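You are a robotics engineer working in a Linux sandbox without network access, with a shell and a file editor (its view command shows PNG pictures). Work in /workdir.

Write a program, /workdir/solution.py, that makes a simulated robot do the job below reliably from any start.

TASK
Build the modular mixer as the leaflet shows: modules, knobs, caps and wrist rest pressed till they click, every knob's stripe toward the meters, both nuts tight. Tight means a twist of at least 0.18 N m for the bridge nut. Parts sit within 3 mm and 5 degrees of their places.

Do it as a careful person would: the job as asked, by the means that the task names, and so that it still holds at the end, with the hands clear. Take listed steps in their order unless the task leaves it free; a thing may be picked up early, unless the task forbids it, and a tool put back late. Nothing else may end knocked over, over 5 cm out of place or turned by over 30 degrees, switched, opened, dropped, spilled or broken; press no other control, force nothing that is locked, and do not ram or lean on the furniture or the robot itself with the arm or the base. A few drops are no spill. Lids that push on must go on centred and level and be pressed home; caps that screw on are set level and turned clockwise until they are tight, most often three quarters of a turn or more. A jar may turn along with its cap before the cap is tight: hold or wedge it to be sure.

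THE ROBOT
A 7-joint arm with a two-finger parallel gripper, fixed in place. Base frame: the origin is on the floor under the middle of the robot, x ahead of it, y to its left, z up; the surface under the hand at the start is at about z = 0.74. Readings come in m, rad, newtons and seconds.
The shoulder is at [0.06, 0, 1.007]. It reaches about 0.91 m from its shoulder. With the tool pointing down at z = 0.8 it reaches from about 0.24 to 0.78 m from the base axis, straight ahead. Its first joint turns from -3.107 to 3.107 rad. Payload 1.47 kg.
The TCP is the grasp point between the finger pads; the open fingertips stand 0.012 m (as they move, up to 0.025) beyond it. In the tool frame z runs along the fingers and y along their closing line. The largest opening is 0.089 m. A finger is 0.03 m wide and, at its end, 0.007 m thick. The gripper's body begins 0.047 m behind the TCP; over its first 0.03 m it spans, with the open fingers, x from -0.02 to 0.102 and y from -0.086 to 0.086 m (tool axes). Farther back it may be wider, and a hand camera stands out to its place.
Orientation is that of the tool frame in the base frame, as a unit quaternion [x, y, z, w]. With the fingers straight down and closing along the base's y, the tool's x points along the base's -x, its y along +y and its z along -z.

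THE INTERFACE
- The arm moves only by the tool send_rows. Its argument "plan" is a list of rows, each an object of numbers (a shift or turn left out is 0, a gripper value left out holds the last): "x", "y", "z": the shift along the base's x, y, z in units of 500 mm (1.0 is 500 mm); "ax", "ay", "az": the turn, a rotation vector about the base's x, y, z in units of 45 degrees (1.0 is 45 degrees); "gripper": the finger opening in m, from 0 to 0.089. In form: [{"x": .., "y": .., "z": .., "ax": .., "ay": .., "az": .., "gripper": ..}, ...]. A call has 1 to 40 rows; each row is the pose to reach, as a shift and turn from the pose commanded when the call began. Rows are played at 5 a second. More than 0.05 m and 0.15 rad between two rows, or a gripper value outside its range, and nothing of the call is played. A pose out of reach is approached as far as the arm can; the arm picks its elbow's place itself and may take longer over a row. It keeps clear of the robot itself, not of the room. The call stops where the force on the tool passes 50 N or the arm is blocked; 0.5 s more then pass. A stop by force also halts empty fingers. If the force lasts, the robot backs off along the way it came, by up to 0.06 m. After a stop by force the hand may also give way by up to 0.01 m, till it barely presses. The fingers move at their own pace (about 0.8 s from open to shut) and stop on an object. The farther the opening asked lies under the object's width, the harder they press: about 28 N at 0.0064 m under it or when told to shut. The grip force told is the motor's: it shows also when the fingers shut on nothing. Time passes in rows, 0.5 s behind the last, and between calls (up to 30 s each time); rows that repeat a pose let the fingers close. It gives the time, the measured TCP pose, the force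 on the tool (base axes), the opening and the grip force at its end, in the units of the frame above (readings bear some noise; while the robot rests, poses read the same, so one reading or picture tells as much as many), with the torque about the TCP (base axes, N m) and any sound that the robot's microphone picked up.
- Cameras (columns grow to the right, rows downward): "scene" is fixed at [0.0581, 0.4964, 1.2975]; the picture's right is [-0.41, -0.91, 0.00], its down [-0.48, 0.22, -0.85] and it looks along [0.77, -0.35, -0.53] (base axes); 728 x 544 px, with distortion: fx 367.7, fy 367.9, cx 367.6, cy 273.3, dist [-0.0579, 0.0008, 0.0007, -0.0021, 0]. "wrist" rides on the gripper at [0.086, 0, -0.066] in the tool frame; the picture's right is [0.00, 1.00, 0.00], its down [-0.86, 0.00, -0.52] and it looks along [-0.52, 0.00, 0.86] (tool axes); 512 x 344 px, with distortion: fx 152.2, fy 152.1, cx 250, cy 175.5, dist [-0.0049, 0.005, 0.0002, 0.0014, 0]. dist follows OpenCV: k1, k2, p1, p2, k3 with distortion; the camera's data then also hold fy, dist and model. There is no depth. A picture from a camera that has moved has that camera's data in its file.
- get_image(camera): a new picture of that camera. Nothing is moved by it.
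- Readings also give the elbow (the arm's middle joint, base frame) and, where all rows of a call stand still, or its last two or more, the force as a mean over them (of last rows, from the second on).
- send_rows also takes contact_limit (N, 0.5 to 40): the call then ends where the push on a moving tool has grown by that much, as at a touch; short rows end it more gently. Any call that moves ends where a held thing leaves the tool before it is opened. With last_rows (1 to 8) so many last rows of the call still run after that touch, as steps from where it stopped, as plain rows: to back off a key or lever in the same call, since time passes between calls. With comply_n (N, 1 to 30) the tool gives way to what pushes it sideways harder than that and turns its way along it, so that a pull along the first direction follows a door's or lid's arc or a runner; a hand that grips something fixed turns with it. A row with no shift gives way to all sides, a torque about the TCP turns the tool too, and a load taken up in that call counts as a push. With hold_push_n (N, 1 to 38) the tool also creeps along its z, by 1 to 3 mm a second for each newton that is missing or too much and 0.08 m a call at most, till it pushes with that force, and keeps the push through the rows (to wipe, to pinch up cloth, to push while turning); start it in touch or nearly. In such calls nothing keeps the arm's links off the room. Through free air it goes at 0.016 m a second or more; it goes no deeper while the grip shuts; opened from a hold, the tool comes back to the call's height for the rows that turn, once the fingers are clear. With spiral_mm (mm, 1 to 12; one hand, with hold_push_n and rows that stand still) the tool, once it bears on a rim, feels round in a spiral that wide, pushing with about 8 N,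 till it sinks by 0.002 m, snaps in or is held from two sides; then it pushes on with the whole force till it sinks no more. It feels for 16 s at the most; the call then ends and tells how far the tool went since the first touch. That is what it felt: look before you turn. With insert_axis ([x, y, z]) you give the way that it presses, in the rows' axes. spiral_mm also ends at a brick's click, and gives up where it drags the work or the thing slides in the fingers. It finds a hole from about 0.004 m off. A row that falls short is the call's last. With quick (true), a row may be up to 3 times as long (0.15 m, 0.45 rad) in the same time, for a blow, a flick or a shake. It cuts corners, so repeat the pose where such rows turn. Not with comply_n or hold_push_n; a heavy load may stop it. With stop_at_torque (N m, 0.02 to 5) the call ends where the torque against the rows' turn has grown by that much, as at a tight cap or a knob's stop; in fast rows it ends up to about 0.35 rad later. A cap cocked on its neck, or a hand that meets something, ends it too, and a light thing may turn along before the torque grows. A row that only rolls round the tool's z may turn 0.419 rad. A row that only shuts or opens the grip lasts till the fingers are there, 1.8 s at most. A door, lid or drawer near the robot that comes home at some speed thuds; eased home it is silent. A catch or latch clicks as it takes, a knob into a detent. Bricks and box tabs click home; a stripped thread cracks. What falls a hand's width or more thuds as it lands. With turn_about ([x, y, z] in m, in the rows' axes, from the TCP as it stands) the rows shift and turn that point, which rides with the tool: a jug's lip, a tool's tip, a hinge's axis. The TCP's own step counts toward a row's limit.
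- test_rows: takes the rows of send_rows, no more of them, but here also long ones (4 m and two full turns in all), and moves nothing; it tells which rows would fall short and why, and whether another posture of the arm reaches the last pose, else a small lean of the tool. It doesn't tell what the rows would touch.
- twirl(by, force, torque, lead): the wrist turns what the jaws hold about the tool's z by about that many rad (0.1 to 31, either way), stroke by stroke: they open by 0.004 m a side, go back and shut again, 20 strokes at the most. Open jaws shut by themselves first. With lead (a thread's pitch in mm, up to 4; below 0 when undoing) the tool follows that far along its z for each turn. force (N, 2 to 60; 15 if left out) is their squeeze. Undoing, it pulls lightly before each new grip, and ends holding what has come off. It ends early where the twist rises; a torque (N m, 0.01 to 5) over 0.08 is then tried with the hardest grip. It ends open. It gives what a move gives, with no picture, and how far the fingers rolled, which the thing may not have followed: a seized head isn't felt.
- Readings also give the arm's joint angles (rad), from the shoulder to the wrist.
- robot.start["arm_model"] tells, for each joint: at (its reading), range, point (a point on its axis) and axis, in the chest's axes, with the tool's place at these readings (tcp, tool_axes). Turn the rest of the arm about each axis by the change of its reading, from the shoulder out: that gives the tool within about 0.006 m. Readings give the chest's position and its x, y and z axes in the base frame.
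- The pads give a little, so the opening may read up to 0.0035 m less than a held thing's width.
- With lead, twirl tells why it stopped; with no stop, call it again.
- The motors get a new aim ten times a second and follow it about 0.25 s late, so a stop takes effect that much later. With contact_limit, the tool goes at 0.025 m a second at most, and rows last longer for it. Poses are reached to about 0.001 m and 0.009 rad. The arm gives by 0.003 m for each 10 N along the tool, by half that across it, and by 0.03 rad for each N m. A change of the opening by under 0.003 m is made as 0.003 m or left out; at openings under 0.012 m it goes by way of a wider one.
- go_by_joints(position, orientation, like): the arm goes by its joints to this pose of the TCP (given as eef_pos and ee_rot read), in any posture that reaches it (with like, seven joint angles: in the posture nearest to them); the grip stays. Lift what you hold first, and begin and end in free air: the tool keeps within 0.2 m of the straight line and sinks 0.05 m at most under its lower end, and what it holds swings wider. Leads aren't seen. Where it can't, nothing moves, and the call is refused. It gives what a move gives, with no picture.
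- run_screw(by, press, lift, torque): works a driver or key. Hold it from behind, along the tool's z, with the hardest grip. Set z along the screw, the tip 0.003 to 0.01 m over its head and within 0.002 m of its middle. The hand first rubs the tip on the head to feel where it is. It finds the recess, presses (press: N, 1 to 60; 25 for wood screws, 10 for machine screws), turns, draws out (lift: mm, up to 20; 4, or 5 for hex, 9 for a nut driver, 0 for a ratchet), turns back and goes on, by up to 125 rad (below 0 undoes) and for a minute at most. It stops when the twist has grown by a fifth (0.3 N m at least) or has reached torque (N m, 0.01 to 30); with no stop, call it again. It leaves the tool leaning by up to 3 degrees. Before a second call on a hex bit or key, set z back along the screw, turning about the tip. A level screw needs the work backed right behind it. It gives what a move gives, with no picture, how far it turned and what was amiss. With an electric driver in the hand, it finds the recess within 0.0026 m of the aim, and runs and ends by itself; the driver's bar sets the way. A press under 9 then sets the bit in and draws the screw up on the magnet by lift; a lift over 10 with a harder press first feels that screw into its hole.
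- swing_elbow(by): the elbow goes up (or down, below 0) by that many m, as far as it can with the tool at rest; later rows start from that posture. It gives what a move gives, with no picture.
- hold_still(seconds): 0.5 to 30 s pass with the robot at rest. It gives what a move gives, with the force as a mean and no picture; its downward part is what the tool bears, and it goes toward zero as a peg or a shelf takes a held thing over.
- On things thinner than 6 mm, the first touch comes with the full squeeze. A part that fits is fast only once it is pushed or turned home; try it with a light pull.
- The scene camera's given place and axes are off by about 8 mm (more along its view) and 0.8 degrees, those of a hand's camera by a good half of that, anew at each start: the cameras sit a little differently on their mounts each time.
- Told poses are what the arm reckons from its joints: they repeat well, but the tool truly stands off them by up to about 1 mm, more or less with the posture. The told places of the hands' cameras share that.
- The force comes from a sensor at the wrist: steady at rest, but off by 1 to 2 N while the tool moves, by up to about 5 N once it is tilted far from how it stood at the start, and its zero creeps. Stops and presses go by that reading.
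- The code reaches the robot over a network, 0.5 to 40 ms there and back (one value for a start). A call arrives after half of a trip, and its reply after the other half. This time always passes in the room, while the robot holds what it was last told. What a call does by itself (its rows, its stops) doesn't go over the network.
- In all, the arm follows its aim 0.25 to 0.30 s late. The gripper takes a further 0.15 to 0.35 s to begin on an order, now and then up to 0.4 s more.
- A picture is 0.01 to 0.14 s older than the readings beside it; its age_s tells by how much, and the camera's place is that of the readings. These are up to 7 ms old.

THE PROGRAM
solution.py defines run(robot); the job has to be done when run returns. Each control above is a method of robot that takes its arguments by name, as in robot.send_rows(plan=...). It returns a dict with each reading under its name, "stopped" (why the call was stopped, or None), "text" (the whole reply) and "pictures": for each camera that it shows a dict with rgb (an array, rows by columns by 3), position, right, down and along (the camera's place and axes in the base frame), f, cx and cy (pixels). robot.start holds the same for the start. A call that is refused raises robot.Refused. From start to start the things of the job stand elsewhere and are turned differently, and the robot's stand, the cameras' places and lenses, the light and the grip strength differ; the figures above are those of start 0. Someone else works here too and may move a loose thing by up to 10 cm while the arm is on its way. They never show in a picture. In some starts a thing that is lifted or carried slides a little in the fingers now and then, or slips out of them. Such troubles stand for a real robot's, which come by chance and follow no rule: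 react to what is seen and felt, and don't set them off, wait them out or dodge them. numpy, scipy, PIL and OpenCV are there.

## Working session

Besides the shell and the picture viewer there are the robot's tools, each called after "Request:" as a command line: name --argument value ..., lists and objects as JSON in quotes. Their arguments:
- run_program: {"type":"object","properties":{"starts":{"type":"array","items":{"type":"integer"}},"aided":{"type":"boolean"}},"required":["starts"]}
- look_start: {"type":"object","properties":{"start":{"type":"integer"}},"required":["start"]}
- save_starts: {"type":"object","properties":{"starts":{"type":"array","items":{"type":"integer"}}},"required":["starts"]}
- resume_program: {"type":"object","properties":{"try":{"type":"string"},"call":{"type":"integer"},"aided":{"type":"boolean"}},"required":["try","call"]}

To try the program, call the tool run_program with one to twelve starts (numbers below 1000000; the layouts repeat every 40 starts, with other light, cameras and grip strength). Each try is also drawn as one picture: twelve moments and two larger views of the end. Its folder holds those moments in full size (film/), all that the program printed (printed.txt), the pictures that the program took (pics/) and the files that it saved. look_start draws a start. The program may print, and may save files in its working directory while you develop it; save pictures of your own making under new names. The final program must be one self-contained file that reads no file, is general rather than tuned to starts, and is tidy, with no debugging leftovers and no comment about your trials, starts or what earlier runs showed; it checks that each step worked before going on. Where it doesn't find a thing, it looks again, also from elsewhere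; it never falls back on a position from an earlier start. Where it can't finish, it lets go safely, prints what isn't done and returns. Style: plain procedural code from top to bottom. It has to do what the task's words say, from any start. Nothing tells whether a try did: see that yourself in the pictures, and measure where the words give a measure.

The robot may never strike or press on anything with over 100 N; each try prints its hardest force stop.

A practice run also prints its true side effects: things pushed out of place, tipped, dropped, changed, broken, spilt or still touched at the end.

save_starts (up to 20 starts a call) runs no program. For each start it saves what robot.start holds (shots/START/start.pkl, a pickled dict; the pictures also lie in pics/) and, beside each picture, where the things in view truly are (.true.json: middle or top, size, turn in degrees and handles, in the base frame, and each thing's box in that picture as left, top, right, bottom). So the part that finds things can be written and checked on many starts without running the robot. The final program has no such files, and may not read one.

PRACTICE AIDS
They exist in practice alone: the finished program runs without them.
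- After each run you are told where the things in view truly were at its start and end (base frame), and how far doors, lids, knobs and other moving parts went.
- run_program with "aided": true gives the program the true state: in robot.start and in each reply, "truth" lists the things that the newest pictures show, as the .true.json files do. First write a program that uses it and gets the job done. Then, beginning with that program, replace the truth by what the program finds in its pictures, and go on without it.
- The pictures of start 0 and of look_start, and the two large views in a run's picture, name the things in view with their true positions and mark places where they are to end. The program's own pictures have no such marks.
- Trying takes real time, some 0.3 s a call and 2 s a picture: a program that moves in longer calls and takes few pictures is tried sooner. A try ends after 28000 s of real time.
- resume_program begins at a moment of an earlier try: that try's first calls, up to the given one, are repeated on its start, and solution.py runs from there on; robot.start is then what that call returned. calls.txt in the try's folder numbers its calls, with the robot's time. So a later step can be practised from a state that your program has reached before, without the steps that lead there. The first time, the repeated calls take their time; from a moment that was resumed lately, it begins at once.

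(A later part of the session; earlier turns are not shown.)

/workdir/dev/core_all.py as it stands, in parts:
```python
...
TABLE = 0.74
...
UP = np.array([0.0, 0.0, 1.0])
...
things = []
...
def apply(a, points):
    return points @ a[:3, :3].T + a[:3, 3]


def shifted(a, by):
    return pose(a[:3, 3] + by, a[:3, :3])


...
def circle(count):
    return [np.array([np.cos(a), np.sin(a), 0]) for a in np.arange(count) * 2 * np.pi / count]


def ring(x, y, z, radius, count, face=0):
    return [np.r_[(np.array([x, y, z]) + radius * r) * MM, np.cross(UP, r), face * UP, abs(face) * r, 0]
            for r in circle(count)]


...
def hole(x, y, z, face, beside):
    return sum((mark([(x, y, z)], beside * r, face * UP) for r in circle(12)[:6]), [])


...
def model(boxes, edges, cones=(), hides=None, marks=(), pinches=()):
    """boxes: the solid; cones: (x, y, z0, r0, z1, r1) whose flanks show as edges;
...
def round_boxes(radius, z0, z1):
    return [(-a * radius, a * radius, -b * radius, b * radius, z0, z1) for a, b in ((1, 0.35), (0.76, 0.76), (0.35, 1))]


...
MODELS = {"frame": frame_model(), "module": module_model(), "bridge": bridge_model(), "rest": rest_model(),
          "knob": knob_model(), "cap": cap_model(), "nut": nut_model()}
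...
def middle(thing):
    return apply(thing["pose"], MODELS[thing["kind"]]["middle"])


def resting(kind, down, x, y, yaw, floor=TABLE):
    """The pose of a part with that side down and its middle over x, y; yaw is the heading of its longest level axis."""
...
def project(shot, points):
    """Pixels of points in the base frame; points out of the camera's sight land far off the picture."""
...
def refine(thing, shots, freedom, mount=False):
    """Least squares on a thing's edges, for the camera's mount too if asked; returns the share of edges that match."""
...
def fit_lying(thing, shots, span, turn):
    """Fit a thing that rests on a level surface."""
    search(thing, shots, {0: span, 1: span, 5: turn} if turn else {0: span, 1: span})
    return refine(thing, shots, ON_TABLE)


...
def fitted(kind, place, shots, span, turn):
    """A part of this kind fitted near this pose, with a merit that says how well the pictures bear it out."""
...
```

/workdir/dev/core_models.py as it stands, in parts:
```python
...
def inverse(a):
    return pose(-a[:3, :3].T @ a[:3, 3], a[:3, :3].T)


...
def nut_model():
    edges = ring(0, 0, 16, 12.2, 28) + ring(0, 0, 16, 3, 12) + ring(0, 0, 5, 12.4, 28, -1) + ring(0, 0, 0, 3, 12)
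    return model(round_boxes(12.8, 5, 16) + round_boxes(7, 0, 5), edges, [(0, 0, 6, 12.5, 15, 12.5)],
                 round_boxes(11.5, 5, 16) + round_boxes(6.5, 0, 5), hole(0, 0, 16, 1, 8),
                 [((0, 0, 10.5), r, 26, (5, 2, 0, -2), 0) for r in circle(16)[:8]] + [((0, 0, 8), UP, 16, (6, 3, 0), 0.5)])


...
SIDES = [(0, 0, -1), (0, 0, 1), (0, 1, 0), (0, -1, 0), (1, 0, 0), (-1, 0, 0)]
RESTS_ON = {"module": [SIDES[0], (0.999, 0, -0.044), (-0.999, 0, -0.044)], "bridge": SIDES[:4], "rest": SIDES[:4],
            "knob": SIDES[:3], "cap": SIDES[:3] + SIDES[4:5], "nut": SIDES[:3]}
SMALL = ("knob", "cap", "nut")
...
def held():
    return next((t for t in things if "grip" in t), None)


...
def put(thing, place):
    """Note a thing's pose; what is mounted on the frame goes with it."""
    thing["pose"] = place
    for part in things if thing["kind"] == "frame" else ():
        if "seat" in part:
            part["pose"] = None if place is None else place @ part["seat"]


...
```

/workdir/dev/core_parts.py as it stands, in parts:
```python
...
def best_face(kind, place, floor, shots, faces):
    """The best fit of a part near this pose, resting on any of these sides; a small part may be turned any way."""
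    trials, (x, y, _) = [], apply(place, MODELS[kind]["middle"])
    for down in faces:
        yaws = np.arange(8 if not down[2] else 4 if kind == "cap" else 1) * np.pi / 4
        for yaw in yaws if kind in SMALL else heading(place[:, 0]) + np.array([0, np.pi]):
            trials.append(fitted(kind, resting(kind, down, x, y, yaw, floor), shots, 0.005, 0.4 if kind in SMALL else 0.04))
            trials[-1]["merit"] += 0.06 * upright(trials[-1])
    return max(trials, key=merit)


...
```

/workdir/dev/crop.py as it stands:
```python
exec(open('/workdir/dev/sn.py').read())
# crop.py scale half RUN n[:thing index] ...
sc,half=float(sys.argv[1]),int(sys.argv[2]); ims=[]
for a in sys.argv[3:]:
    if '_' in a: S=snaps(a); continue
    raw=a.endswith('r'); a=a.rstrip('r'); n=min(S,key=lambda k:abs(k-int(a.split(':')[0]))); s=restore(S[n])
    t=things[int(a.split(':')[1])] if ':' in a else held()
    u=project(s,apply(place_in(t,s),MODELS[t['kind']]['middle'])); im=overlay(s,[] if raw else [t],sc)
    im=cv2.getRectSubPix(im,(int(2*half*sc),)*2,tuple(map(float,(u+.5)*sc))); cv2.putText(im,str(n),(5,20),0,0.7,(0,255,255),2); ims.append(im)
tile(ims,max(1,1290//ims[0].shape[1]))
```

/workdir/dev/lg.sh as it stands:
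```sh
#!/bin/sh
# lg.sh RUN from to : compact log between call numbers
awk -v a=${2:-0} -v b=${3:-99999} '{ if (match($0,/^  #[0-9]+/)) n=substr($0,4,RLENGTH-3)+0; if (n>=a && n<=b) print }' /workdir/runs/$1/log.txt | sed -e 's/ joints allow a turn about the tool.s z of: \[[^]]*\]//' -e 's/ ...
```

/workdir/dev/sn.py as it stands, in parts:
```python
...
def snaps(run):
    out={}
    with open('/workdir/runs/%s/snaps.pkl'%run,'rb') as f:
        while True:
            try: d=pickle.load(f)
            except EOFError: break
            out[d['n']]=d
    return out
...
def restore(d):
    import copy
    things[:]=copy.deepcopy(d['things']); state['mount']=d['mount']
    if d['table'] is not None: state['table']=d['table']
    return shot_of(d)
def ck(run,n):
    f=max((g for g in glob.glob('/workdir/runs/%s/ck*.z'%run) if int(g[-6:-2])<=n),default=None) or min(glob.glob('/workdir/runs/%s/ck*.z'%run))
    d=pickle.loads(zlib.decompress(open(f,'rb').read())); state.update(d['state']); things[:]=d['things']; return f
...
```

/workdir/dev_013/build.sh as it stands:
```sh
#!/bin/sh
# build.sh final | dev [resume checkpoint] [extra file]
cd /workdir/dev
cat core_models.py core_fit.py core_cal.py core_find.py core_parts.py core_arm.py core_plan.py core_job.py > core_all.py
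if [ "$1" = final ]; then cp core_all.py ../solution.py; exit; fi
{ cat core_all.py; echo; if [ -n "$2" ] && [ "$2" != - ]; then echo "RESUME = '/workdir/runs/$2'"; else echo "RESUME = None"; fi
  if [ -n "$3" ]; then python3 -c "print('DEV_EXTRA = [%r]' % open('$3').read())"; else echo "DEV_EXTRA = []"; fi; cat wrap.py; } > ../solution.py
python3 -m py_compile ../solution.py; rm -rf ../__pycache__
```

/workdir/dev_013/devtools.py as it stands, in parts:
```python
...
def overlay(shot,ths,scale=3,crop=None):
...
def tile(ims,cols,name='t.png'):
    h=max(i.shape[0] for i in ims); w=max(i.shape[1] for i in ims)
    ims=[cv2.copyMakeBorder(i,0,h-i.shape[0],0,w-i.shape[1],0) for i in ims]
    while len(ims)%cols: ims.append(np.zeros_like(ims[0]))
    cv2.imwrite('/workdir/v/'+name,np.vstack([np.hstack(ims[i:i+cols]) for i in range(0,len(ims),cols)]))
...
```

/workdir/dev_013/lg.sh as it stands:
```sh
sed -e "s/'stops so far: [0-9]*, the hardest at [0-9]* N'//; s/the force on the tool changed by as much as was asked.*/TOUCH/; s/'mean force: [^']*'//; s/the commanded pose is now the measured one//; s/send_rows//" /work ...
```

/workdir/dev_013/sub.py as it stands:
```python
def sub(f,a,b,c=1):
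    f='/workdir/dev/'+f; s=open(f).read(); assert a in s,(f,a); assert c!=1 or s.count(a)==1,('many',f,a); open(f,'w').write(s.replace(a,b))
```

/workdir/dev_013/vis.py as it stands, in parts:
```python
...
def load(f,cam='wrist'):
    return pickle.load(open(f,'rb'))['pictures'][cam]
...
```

```bash
cd /workdir; export OMP_NUM_THREADS=1; sh dev/lg.sh 018_start147 511 600 150 | grep -vE "^(module|knob|cap|bridge|rest)|^frame @[0-9]+ 0.[0-3]" | grep -vE "^#[0-9]+ [0-9]+ t.*g[0-9]+$" | head -90; grep -h -B1 "^grip.*nut" runs/01[58]_start*/log.txt | grep ^frame | awk '{print $3, $9,$10,$11}' | sort | tr '\n' ';' | sed 's/ERR//g'
```

```text
frame @513 0.64 (0.1 4.1 -0.0|0.5 0.0 0.0) ERR[4.5 -0.1 -0.5|0.6] tilt 0 mixe
LOSE frame0.None (582.5 -0.1 740.0|-89.4 0.0 -0.0) call 513 by ['advance', 'mount', 'line_up', 'see_frame']
RECOVER ['frame0.None', 'module1.master', 'module2.mic', 'module3.guitar', 'module4.line', 'knob5.red', 'knob6.red', 'knob7.red', 'knob8.red', 'knob9.
#514 22 t1220 p[674.1 82.5 840.4] F[-0.8 0.7 1.0] Tz0.03 w24.8 g28 stopped in row 6: the force on the tool passed its limit at 50 N (the readings are 
#516 13 t1222 p[628.4 52.3 829.2] F[-1.3 0.8 2.1] Tz0.03 w24.8 g29 stopped in row 7: the force on the tool passed its limit at 50 N (the readings are 
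#518 20 t1224 p[633.3 51.2 829.0] F[-2.9 0.6 4.0] Tz0.04 w24.8 g28 stopped in row 6: the force on the tool passed its limit at 62 N (the readings are 
FOUND 7s mount (-1.7 -1.1 -1.0|0.2 -0.3 -0.0) missing []
frame0.None (579.2 -0.4 740.0|-89.9 0.0 0.0) ERR[1.2 -0.4 -0.5|0.1] tilt 0 mixe
nut19.gold (685.7 -87.6 815.0|30.1 -0.0 0.0) 
frame @521 0.65 (-0.3 1.7 -0.0|0.4 0.0 0.0) ERR[2.9 -0.1 -0.5|0.6] tilt 0 mixe
grip @521 nut20.gold 0.39 change (-2.5 0.4 -0.1|-0.0 -2.6 0.1) 
lined True (-0.3 0.0 12.2|0.1 -0.4 0.3)
#526 10{cl3} t1239 p[686.7 89.3 850.1] F[0.2 0.8 -0.3] Tz0.01 w24.8 g28 stopped in row 6: TOUCH
above 5.0
FEED nut20.gold True
#527 twirl{'by': 20, 'force': 15, 'torque': 0.28, 'lead': 1.0} t1260 p[686.8 88.5 846.6] F[0.8 0.3 -0.6] Tz-0.01 w5.3 g27 heard: thud fingers rolled: 
#528 2 t1261 p[686.6 89.2 876.9] F[0.1 0.6 -0.8] Tz0.01 w0.0 g23 stopped in row 2: the held thing left the tool; 
#531 7{cl3} t1265 p[685.7 88.9 854.0] F[0.2 0.8 -0.4] Tz0.01 w0.0 g23
#532 6{hp4} t1267 p[685.9 88.7 849.7] F[-1.8 0.6 4.1] Tz0.01 w0.0 g22
tamp nut20.gold -6.1
ADVANCE nut20.gold tries 1 call 533
LOSE nut20.gold (685.2 92.8 824.9|0.0 0.0 180.0) call 537 by ['advance', 'inspect', 'confirm']
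confirm @537 nut20.gold False 0.35 None  
RECOVER ['nut20.gold'] call 537
FOUND 1s mount (-1.7 -1.1 -1.0|0.2 -0.3 -0.0) missing []
frame0.None (580.9 -0.1 740.0|-89.4 0.0 0.0) ERR[3.9 -0.1 -0.5|0.6] tilt 0 mixe
nut20.gold (697.2 168.5 740.0|0.0 -0.0 0.0) 
ADVANCE nut20.gold tries 2 call 543
confirm @547 nut20.gold True 0.48 (707.7 175.4 752.8|124.9 -0.0 -90.0) moved 0.1 
inspect nut20.gold (707.7 175.4 752.8|124.9 -0.0 -90.0) 
PLAN nut20.gold cost 0.30 w26 tilt 0 spin 0.4 land (598.6 180.6 752.8|124.9 -0.0 -90.0) side [0. 1. 0.] 0.4s
confirm @549 nut20.gold True 0.49 (707.1 174.6 752.8|126.4 -0.0 -90.0) moved 1.1 
#552 6{cl6} t1310 p[697.6 169.2 771.8] F[0.0 0.9 -0.6] Tz0.01 w37.6 g0
#555 12{cl3} t1317 p[589.1 174.9 771.9] F[0.2 1.0 -0.3] Tz0.02 w27.3 g28 stopped in row 11: TOUCH
ADVANCE nut20.gold tries 3 call 557
LOSE nut20.gold (588.9 175.2 756.0|-0.0 -0.0 -180.0) call 561 by ['advance', 'inspect', 'confirm']
confirm @561 nut20.gold False 0.44 None  
RECOVER ['nut20.gold'] call 561
FOUND 1s mount (-1.7 -1.1 -1.0|0.2 -0.3 -0.0) missing []
frame0.None (580.9 -0.1 740.0|-89.4 0.0 0.0) ERR[3.9 -0.1 -0.5|0.6] tilt 0 mixe
nut20.gold (588.9 173.8 740.0|-0.0 0.0 0.0) 
ADVANCE nut20.gold tries 4 call 567
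confirm @571 nut20.gold True 0.47 (599.1 181.9 752.8|130.0 -0.0 -90.0) moved 0.7 
inspect nut20.gold (599.1 181.9 752.8|130.0 -0.0 -90.0) 
PLAN nut20.gold cost 1.02 w26 tilt 30 spin 0.6 land (593.7 178.9 743.0|150.0 0.0 -25.0) side [ 0.  0. -1.] 0.7s
confirm @573 nut20.gold True 0.55 (598.9 182.0 752.8|131.2 -0.0 -90.0) moved 0.1 
ADVANCE nut20.gold tries 5 call 573
LOSE nut20.gold (600.8 176.3 752.8|99.3 -0.0 -90.0) call 577 by ['advance', 'inspect', 'confirm']
confirm @577 nut20.gold False 0.44 None  
RECOVER ['nut20.gold'] call 577
FOUND 1s mount (-1.7 -1.1 -1.0|0.2 -0.3 -0.0) missing []
frame0.None (580.9 -0.1 740.0|-89.4 0.0 0.0) ERR[3.9 -0.1 -0.5|0.6] tilt 0 mixe
nut20.gold (589.1 174.0 740.0|-0.0 0.0 -0.0) 
ADVANCE nut20.gold tries 6 call 583
confirm @587 nut20.gold True 0.49 (599.2 181.1 752.8|128.3 0.0 -90.0) moved 0.1 
inspect nut20.gold (599.2 181.1 752.8|128.3 0.0 -90.0) 
PLAN nut20.gold cost 1.02 w26 tilt 30 spin 0.5 land (593.8 178.9 743.0|148.3 -0.0 -25.0) side [ 0.  0. -1.] 0.7s
confirm @589 nut20.gold True 0.50 (599.2 181.5 752.8|129.9 0.0 -90.0) moved 0.2 
#593 6{cl6} t1399 p[581.6 168.0 772.9] F[0.5 0.8 -0.6] Tz-0.01 w37.6 g0
LOSE nut20.gold (598.8 182.3 753.0|130.3 -0.0 -90.6) call 594 by ['build', 'advance', 'pick', 'still_held']
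RECOVER ['nut20.gold'] call 596
0.54 [-15.7 0.6 -0.5|0.7];0.57 [-0.8 1.1 -0.5|-0.7];0.59 [-1.5 1.4 -0.5|-0.3];0.60 [-0.2 0.3 -0.5|0.5];0.60 [2.3 -0.8 -0.5|-0.7];0.60 [3.0 -1.4 -0.5|-0.4];0.61 [-0.2 0.2 -0.5|-0.4];0.62 [-0.7 1.1 -0.5|-0.2];0.62 [-1.4 -0.2 -0.5|-0.6];0.63 [-0.8 -0.2 -0.5|-0.6];0.63 [-0.9 2.4 -0.5|-0.3];0.63 [3.1 0.0 -0.5|0.6];0.63 [3.5 1.1 -0.5|0.2];0.63 [5.3 -0.2 -0.5|0.0];0.64 [0.2 -0.3 -0.5|0.3];0.64 [0.7 1.1 -0.5|0.1];0.65 [-0.6 0.3 -0.5|0.1];0.65 [0.1 -0.3 -0.5|0.2];0.65 [2.9 -0.1 -0.5|0.6];0.66 [-0.1 -0.3 -0.5|-0.1];0.66 [0.1 -0.0 -0.5|0.4];0.66 [0.7 -0.2 -0.5|0.4];0.66 [1.4 -1.3 -0.5|0.1];0.67 [-0.4 -0.1 -0.5|0.1];0.67 [-1.1 1.4 -0.5|0.1];0.67 [0.3 0.3 -0.5|-0.4];0.67 [1.8 -1.2 -0.5|-0.1];0.68 [0.3 0.5 -0.5|0.1];0.68 [0.5 0.2 -0.5|-0.3];0.68 [3.3 1.1 -0.5|0.1];0.69 [-0.1 -0.9 -0.5|-0.2];0.69 [-0.4 1.2 -0.5|0.2];0.69 [0.4 0.0 -0.5|0.2];0.69 [0.4 1.0 -0.5|-0.1];0.69 [2.5 -1.0 -0.5|0.2];0.70 [-0.9 -0.0 -0.5|-1.0];0.70 [0.8 -0.9 -0.5|0.4];0.70 [3.1 -0.8 -0.5|-0.8];0.71 [-0.7 0.7 -0.5|-0.1];0.71 [1.9 -1.3 -0.5|-0.8];0.72 [0.5 -0.2 -0.5|-0.4];0.73 [0.3 1.4 -0.5|0.2];0.74 [-0.4 0.2 -0.5|0.0];0.74 [2.5 -1.3 -0.5|-0.0];
```

```bash
cd /workdir; export OMP_NUM_THREADS=1; python3 dev/sn.py 1.27 018_start141 483 499 018_start147 513 018_start142 480
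```

```text
(no output)
```

View /workdir/v/t.png

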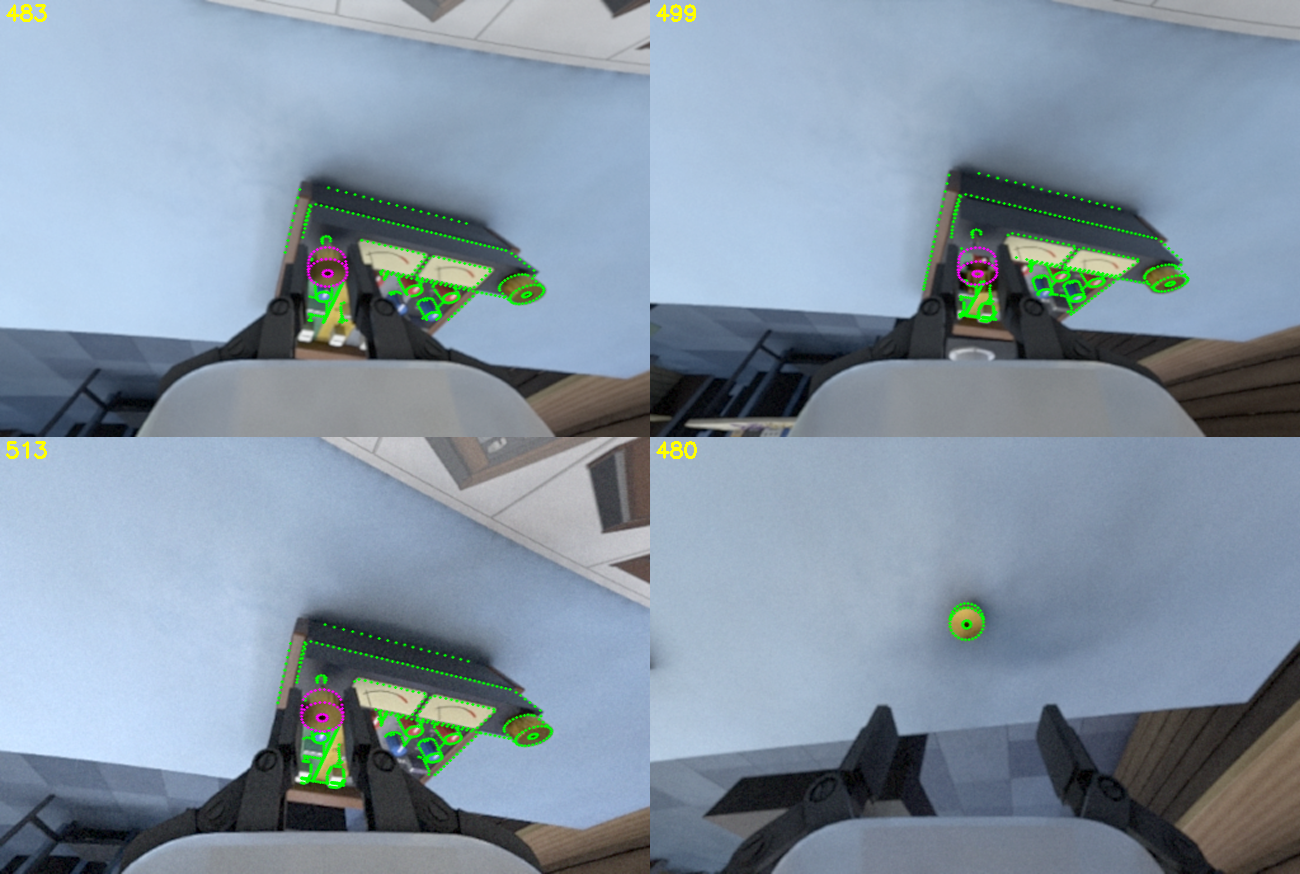

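```bash
cd /workdir; export OMP_NUM_THREADS=1; python3 dev/crop.py 5 32 018_start147 545:20r 547:20r 549:20r 549:20 585:20r 587:20r 589:20r 589:20 018_start141 523:20r 525:20r 527:20r 527:20; sh dev/lg.sh 018_start147 588 597 150;  sh dev/lg.sh 018_start141 526 560 150 | grep -v '^#'
```

```text
#588 17 t1394 p[581.2 168.3 807.5] F[0.2 0.9 -0.9] Tz-0.03 w72.5 g0
confirm @589 nut20.gold True 0.50 (599.2 181.5 752.8|129.9 0.0 -90.0) moved 0.2 
#590 2 t1395 p[581.3 168.0 807.8] F[0.2 1.0 -0.8] Tz-0.04 w37.6 g0
#591 3 t1396 p[581.7 168.1 793.9] F[0.1 1.0 -0.6] Tz-0.04 w37.6 g0
#592 2 t1397 p[581.5 168.3 793.8] F[0.1 1.2 -0.6] Tz-0.05 w37.6 g0
#593 6{cl6} t1399 p[581.6 168.0 772.9] F[0.5 0.8 -0.6] Tz-0.01 w37.6 g0
#594 3 t1401 p[582.5 169.5 778.7] F[-1.8 1.3 7.9] Tz0.01 w13.2 g27
LOSE nut20.gold (598.8 182.3 753.0|130.3 -0.0 -90.6) call 594 by ['build', 'advance', 'pick', 'still_held']
#595 3 t1403 p[582.1 169.9 779.6] F[-0.2 0.7 -0.6] Tz-0.03 w34.0 g0
#596 3 t1404 p[581.3 168.4 822.8] F[0.3 0.7 -1.4] Tz-0.02 w34.0 g0
RECOVER ['nut20.gold'] call 596
#597 24 t1410 p[592.4 222.3 900.1] F[0.2 0.7 -0.8] Tz0.02 w88.8 g0
confirm @527 nut20.gold True 0.66 (669.8 78.5 752.8|78.7 -0.0 -90.0) moved 0.6 
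ADVANCE nut20.gold tries 3 call 535
confirm @539 nut20.gold True 0.82 (599.9 172.6 752.8|77.8 0.0 -90.0) moved 0.0 
inspect nut20.gold (599.9 172.6 752.8|77.8 0.0 -90.0) 
PLAN nut20.gold cost 1.03 w26 tilt 30 spin -0.8 land (571.3 199.3 743.0|77.8 0.0 -25.0) side [ 0.  0. -1.] 0.8s
confirm @541 nut20.gold True 0.69 (599.7 172.6 752.8|77.1 0.0 -90.0) moved 0.2 
ADVANCE nut20.gold tries 4 call 549
confirm @551 nut20.gold True 0.86 (575.5 198.3 740.0|-0.0 -0.0 -0.0) moved 0.0 
inspect nut20.gold (575.5 198.3 740.0|-0.0 -0.0 -0.0) 
PLAN nut20.gold cost 0.30 w26 tilt 0 spin 0.0 seat (-87.5 106.3 75.0|90.0 0.0 0.0) 0.5s
confirm @553 nut20.gold True 0.79 (575.8 198.2 740.0|0.0 0.0 -0.0) moved 0.3 
frame @559 0.60 (0.6 -0.2 0.0|0.3 0.0 -0.0) ERR[3.0 -1.4 -0.5|-0.4] tilt 0 mixe
grip @559 nut20.gold 0.69 change (0.7 0.2 -0.2|0.0 2.5 -0.4) Traceback (most recent call last):
  File "/workdir/dev/crop.py", line 8, in <module>
    u=project(s,apply(place_in(t,s),MODELS[t['kind']]['middle'])); im=overlay(s,[] if raw else [t],sc)
                ~~~~~^^^^^^^^^^^^^^^^^^^^^^^^^^^^^^^^^^^^^^^^^^^
  File "<string>", line 37, in apply
TypeError: 'NoneType' object is not subscriptable
```

View /workdir/v/t.png

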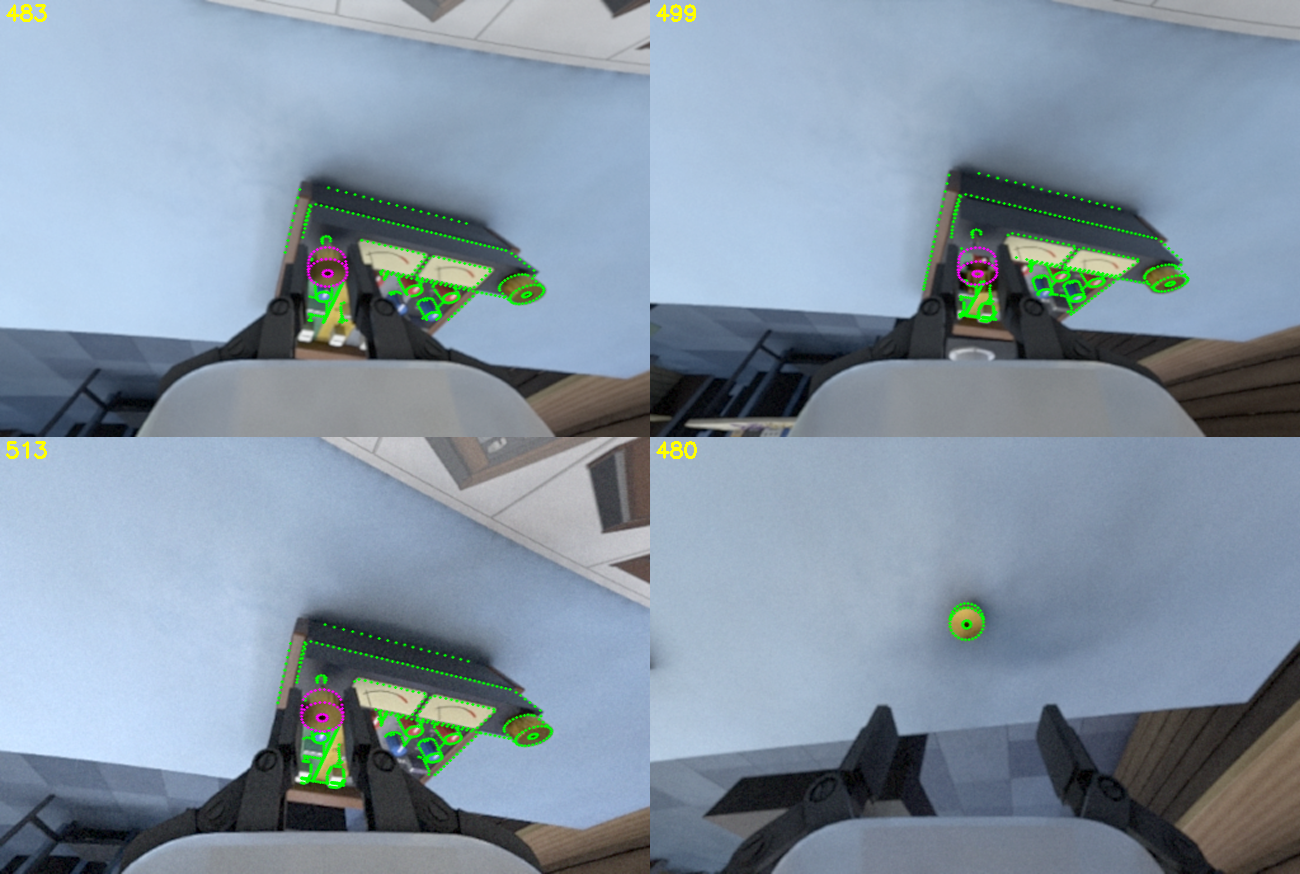

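```bash
cd /workdir; export OMP_NUM_THREADS=1; python3 dev/crop.py 5 32 018_start147 545:20r 549:20r 549:20 585:20r 589:20r 589:20 018_start141 523:20r 527:20r 527:20 537:20r 541:20r 541:20
```

```text
(no output)
```

View /workdir/v/t.png

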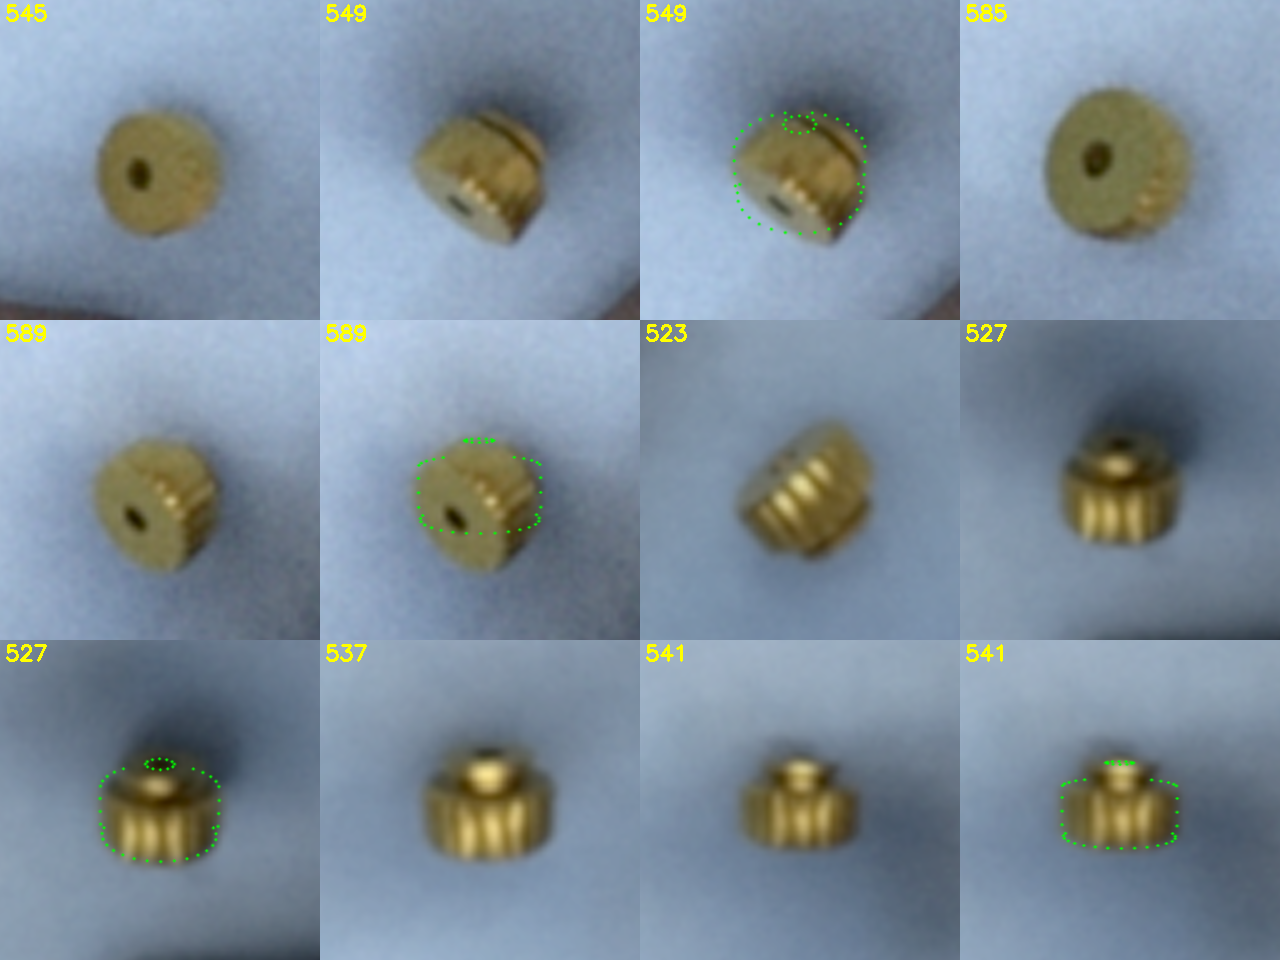

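```bash
cd /workdir; export OMP_NUM_THREADS=1; cat > dev/n1.py <<'EOF'
exec(open('/workdir/dev/sn.py').read())
def nut_model2(r,h,top=16):
    edges = ring(0, 0, top, 12.2, 28) + ring(0, 0, top, 3, 12) + ring(0, 0, h, 12.4, 28, -1) + ring(0, 0, 0, 3, 12) + ring(0,0,0,r,18,-1)
    return model(round_boxes(12.8, h, top) + round_boxes(r, 0, h), edges, [(0, 0, h+1, 12.5, top-1, 12.5)],
                 round_boxes(11.5, h, top) + round_boxes(r-0.5, 0, h), hole(0, 0, top, 1, 8),
                 [((0, 0, 10.5), r, 26, (5, 2, 0, -2), 0) for r in circle(16)[:8]] + [((0, 0, 8), UP, 16, (6, 3, 0), 0.5)])
SS={r:snaps(r) for r in ('018_start147','018_start141')}
ims=[]
for run,ns,down in (('018_start147',(545,547,549),None),('018_start147',(585,587,589),None),('018_start141',(523,525,527),(0,1,0)),('018_start141',(537,539,541),(0,1,0))):
    S=SS[run]; shots=[restore(S[n]) for n in ns]; p=things[20]['pose']; things[20]['pose']=None; c=apply(p,MODELS['nut']['middle'])
    best=None
    for r in (6,7,8,9):
        MODELS['nut']=nut_model2(r,5); d=down or (0,5,-(12.8-r))
        d=np.array(d)/np.linalg.norm(d)
        t=max((fitted('nut',resting('nut',d,*c[:2],y),shots,0.006,0.4) for y in np.arange(8)*np.pi/4),key=merit); m=t['merit']
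        m2=refine(t,shots,(.002,.002,.002,.2,.2,.2)); m2=refine(t,shots,(.002,.002,.002,.2,.2,.2))
        print(run,ns,r,'%.2f %.2f'%(m,m2),'tilt %.0f'%np.degrees(np.arccos(t['pose'][2,2])),'mid z %.1f'%((middle(t)[2]-TABLE)*1e3))
        if best is None or m2>best[0]: best=(m2,r,t)
    MODELS['nut']=nut_model2(best[1],5)
    for s in shots:
        u=project(s,middle(best[2])); ims.append(cv2.getRectSubPix(overlay(s,[best[2]],5),(210,210),tuple(map(float,(u+.5)*5))))
tile(ims,6)
EOF
python3 dev/n1.py
```

```text
018_start147 (545, 547, 549) 6 0.49 0.58 tilt 40 mid z 10.6
018_start147 (545, 547, 549) 7 0.72 0.73 tilt 46 mid z 11.8
018_start147 (545, 547, 549) 8 0.82 0.72 tilt 46 mid z 11.8
018_start147 (545, 547, 549) 9 0.73 0.72 tilt 47 mid z 11.9
018_start147 (585, 587, 589) 6 0.57 0.58 tilt 42 mid z 10.7
018_start147 (585, 587, 589) 7 0.62 0.64 tilt 46 mid z 11.6
018_start147 (585, 587, 589) 8 0.79 0.72 tilt 49 mid z 12.3
018_start147 (585, 587, 589) 9 0.80 0.74 tilt 49 mid z 12.3
018_start141 (523, 525, 527) 6 0.56 0.58 tilt 88 mid z 13.2
018_start141 (523, 525, 527) 7 0.59 0.59 tilt 89 mid z 13.1
018_start141 (523, 525, 527) 8 0.64 0.64 tilt 89 mid z 12.9
018_start141 (523, 525, 527) 9 0.66 0.67 tilt 90 mid z 12.7
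018_start141 (537, 539, 541) 6 0.75 0.68 tilt 91 mid z 12.5
018_start141 (537, 539, 541) 7 0.77 0.68 tilt 91 mid z 12.6
018_start141 (537, 539, 541) 8 0.78 0.70 tilt 91 mid z 12.7
018_start141 (537, 539, 541) 9 0.81 0.73 tilt 91 mid z 12.6
```

View /workdir/v/t.png

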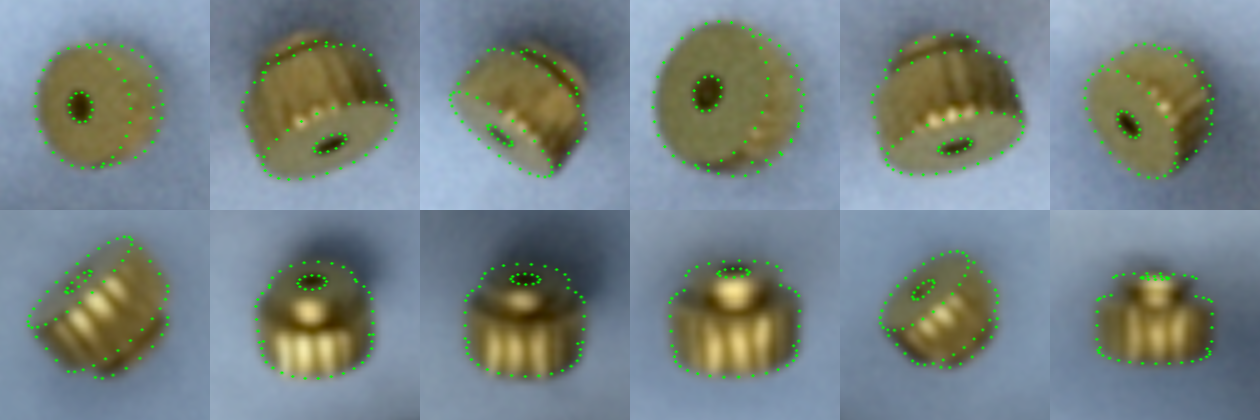

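```bash
cd /workdir; export OMP_NUM_THREADS=1; cat > /tmp/ed.py <<'EOF'
exec(open('/workdir/dev/sub.py').read())
sub('core_models.py','''    return model(round_boxes(12.8, 5, 16) + round_boxes(7, 0, 5), edges, [(0, 0, 6, 12.5, 15, 12.5)],
                 round_boxes(11.5, 5, 16) + round_boxes(6.5, 0, 5), hole''','''    edges += ring(0, 0, 0, 8.5, 18, -1)
    return model(round_boxes(12.8, 5, 16) + round_boxes(8.5, 0, 5), edges, [(0, 0, 6, 12.5, 15, 12.5)],
                 round_boxes(11.5, 5, 16) + round_boxes(7.5, 0, 5), hole''')
sub('core_models.py','''"nut": SIDES[:3]}''','''"nut": SIDES[:3] + [(0, 0.758, -0.652)]}''')
sub('core_parts.py','''np.arange(8 if not down[2] else''','''np.arange(8 if abs(down[2]) < 0.9 else''')
EOF
python3 /tmp/ed.py; sh dev/build.sh dev; cat > dev/g1.py <<'EOF'
exec(open('/workdir/dev/sn.py').read())
import copy,re
C=[]
for run in sorted(glob.glob('/workdir/runs/01[58]_start*')):
    run=run.split('/')[-1]; S=snaps(run); log=open('/workdir/runs/%s/log.txt'%run).read().split('\n')
    ck(run,0); ref=things[0]['pose'].copy(); seen=set()
    for j,l in enumerate(log):
        m=re.match(r'(frame) @(\d+)',l)
        if m and int(m[2]) in S and int(m[2]) not in seen:
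            n=int(m[2]); seen.add(n); d=S[n]; h=[t for t in d['things'] if 'grip' in t]
            if h and d['things'][0]['pose'] is not None:
                d=dict(d); d.pop('truth'); C.append((run,n,h[0]['kind'],ref,d))
pickle.dump(C,open('/workdir/dev/g1.pkl','wb')); print(len(C))
EOF
python3 dev/g1.py
cat > dev/g2.py <<'EOF'
exec(open('/workdir/dev/sn.py').read())
C=pickle.load(open('/workdir/dev/g1.pkl','rb')); R={}; base0=base
def allseated(): return things[:1]+[t for t in things if 'seat' in t]
cnt={}
for run,n,kind,ref,d in C:
    cnt[kind]=cnt.get(kind,0)+1
    if kind in('knob','cap','module') and cnt[kind]%4: continue
    out=[]
    for var in range(5):
        s=restore(d); f=things[0]; put(f,ref.copy()); h=held(); at=apply(inverse(ref),(s['tool']@h['grip'])[:3,3]); at[2]=0.045
        base=allseated if var in(1,3,4) else base0
        if var<2: m=fit_lying(f,[s],0.003,0.01)
        elif var<4: m=refine(f,[s],(0.001,0.001,0,0,0,0.003))
        else: m=refine(f,[s],(0.0003,0.0003,0,0,0,0.001))
        out.append((*((apply(inverse(ref)@f['pose'],at)-at)[:2]*1e3),m))
    R.setdefault(kind,[]).append(out)
for k,v in R.items():
    v=np.array(v); e=np.hypot(v[...,0],v[...,1]); print(k,len(v),'rms',np.sqrt((e**2).mean(0)).round(2),'max',e.max(0).round(1),'meany',v[...,1].mean(0).round(1),'minmatch',v[...,2].min(0).round(2))
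EOF
time python3 dev/g2.py
```

```text
475
module 23 rms [0.73 0.73 0.58 0.58 0.5 ] max [1.5 1.5 1.1 1.1 0.8] meany [0.3 0.3 0.3 0.3 0.3] minmatch [0.55 0.55 0.54 0.54 0.53]
knob 42 rms [0.72 0.79 0.61 0.65 0.6 ] max [1.5 1.5 1.2 1.2 1. ] meany [0.5 0.6 0.4 0.5 0.5] minmatch [0.57 0.57 0.57 0.57 0.57]
cap 30 rms [1.24 0.9  0.88 0.58 0.56] max [1.7 1.3 1.4 0.9 0.9] meany [1.2 0.8 0.8 0.5 0.5] minmatch [0.55 0.57 0.52 0.51 0.51]
bridge 21 rms [1.37 1.29 1.16 1.17 1.12] max [2.  1.8 1.7 1.6 1.5] meany [1.2 1.2 1.1 1.1 1.1] minmatch [0.61 0.64 0.61 0.64 0.64]
rest 21 rms [0.6  0.95 0.52 0.8  0.77] max [1.1 1.4 1.  1.1 1. ] meany [0.4 0.8 0.3 0.7 0.7] minmatch [0.56 0.57 0.52 0.54 0.54]
nut 47 rms [1.42 1.23 0.72 1.16 1.11] max [4.2 1.9 1.6 1.8 1.7] meany [0.5 1.1 0.1 1.1 1. ] minmatch [0.56 0.6  0.58 0.6  0.6 ]
real	1m34.469s
user	1m34.041s
sys	0m0.244s
```

```bash
cd /workdir; export OMP_NUM_THREADS=1; cat > dev/g3.py <<'EOF'
exec(open('/workdir/dev/sn.py').read())
C=pickle.load(open('/workdir/dev/g1.pkl','rb')); R={}; cnt={}; rng=np.random.default_rng(0)
def base(): return things[:1]+[t for t in things if 'seat' in t and (ALL or t['kind']=='module')]
ALL=int(sys.argv[1])
for run,n,kind,ref,d in C:
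    cnt[kind]=cnt.get(kind,0)+1
    if cnt[kind]%{'knob':10,'cap':6,'module':5,'nut':1}.get(kind,2): continue
    out=[]
    for off in (0,0.002,0.004):
        s=restore(d); f=things[0]; a=rng.uniform(0,6.3); r=shifted(ref,off*np.array([np.cos(a),np.sin(a),0]))
        for t in things:
            if 'seat' in t and t['kind']=='bridge': t['seat'][1,3]=0.103
        h=held(); at=apply(inverse(ref),(s['tool']@h['grip'])[:3,3]); at[2]=0.045
        err=lambda: np.linalg.norm(apply(inverse(ref)@f['pose'],at)-at)*1e3
        put(f,r); near=refine(f,[s],(0.001,0.001,0,0,0,0.003)); e1=err(); put(f,r); far=fit_lying(f,[s],0.006,0.02)
        out.append((near,far-near,e1,err()))
    R.setdefault(kind,[]).append(out)
for k,v in R.items():
    v=np.array(v)
    for i in range(3): print(k,i*2,'near min %.2f med %.2f'%(v[:,i,0].min(),np.median(v[:,i,0])),'gain',np.percentile(v[:,i,1],[0,50,100]).round(2),'err near',np.percentile(v[:,i,2],[50,100]).round(1),'far',np.percentile(v[:,i,3],[50,100]).round(1))
EOF
python3 dev/g3.py 0 > /tmp/a0 & python3 dev/g3.py 1 > /tmp/a1; wait; paste -d'\n' /tmp/a0 /tmp/a1 | grep -v " 2 near"
```

```text
knob 0 near min 0.57 med 0.70 gain [-0.    0.    0.05] err near [0.6 0.9] far [0.8 1.2]
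knob 0 near min 0.57 med 0.69 gain [-0.    0.    0.03] err near [0.7 1. ] far [0.8 1.4]
knob 4 near min 0.23 med 0.43 gain [0.14 0.25 0.44] err near [3.4 4.3] far [0.8 1.9]
knob 4 near min 0.23 med 0.43 gain [0.14 0.26 0.46] err near [3.1 3.9] far [0.8 1.1]
nut 0 near min 0.58 med 0.66 gain [-0.05  0.    0.05] err near [0.6 1.6] far [1.3 4.2]
nut 0 near min 0.61 med 0.70 gain [-0.  0.  0.] err near [0.6 1.4] far [0.6 1.4]
nut 4 near min 0.25 med 0.58 gain [-0.02  0.06  0.4 ] err near [2.9 4.7] far [2.5 5. ]
nut 4 near min 0.28 med 0.50 gain [0.05 0.16 0.44] err near [2.4 4.8] far [0.7 1.4]
module 0 near min 0.63 med 0.74 gain [-0.    0.    0.03] err near [0.4 1. ] far [0.4 1.2]
module 0 near min 0.63 med 0.74 gain [-0.    0.    0.03] err near [0.4 1. ] far [0.4 1.2]
module 4 near min 0.21 med 0.43 gain [0.09 0.32 0.47] err near [3.3 4.7] far [0.4 3.7]
module 4 near min 0.21 med 0.43 gain [0.09 0.32 0.47] err near [3.3 4.7] far [0.4 3.7]
cap 0 near min 0.61 med 0.70 gain [0.   0.01 0.07] err near [0.8 1.3] far [1.2 1.7]
cap 0 near min 0.59 med 0.67 gain [-0.    0.01  0.06] err near [0.6 0.9] far [0.8 1.4]
cap 4 near min 0.16 med 0.24 gain [0.09 0.48 0.57] err near [3.4 4.4] far [1.1 1.8]
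cap 4 near min 0.18 med 0.23 gain [0.2  0.47 0.51] err near [3.5 3.9] far [0.9 1.4]
bridge 0 near min 0.61 med 0.68 gain [-0.03  0.    0.05] err near [1.1 1.7] far [1.4 1.7]
bridge 0 near min 0.64 med 0.69 gain [-0.01  0.    0.02] err near [1.2 1.4] far [1.3 1.6]
bridge 4 near min 0.26 med 0.48 gain [0.01 0.2  0.39] err near [2.2 3.3] far [1.4 1.9]
bridge 4 near min 0.25 med 0.43 gain [0.05 0.32 0.47] err near [2.6 3.4] far [1.3 1.6]
rest 0 near min 0.52 med 0.65 gain [-0.03  0.    0.09] err near [0.5 1. ] far [0.8 5.3]
rest 0 near min 0.55 med 0.63 gain [-0.01  0.    0.04] err near [0.8 1.1] far [1.  1.4]
rest 4 near min 0.20 med 0.35 gain [0.09 0.29 0.42] err near [3.5 4.9] far [1.1 5.9]
rest 4 near min 0.24 med 0.29 gain [0.22 0.35 0.39] err near [3.4 4.4] far [0.9 1.5]
```

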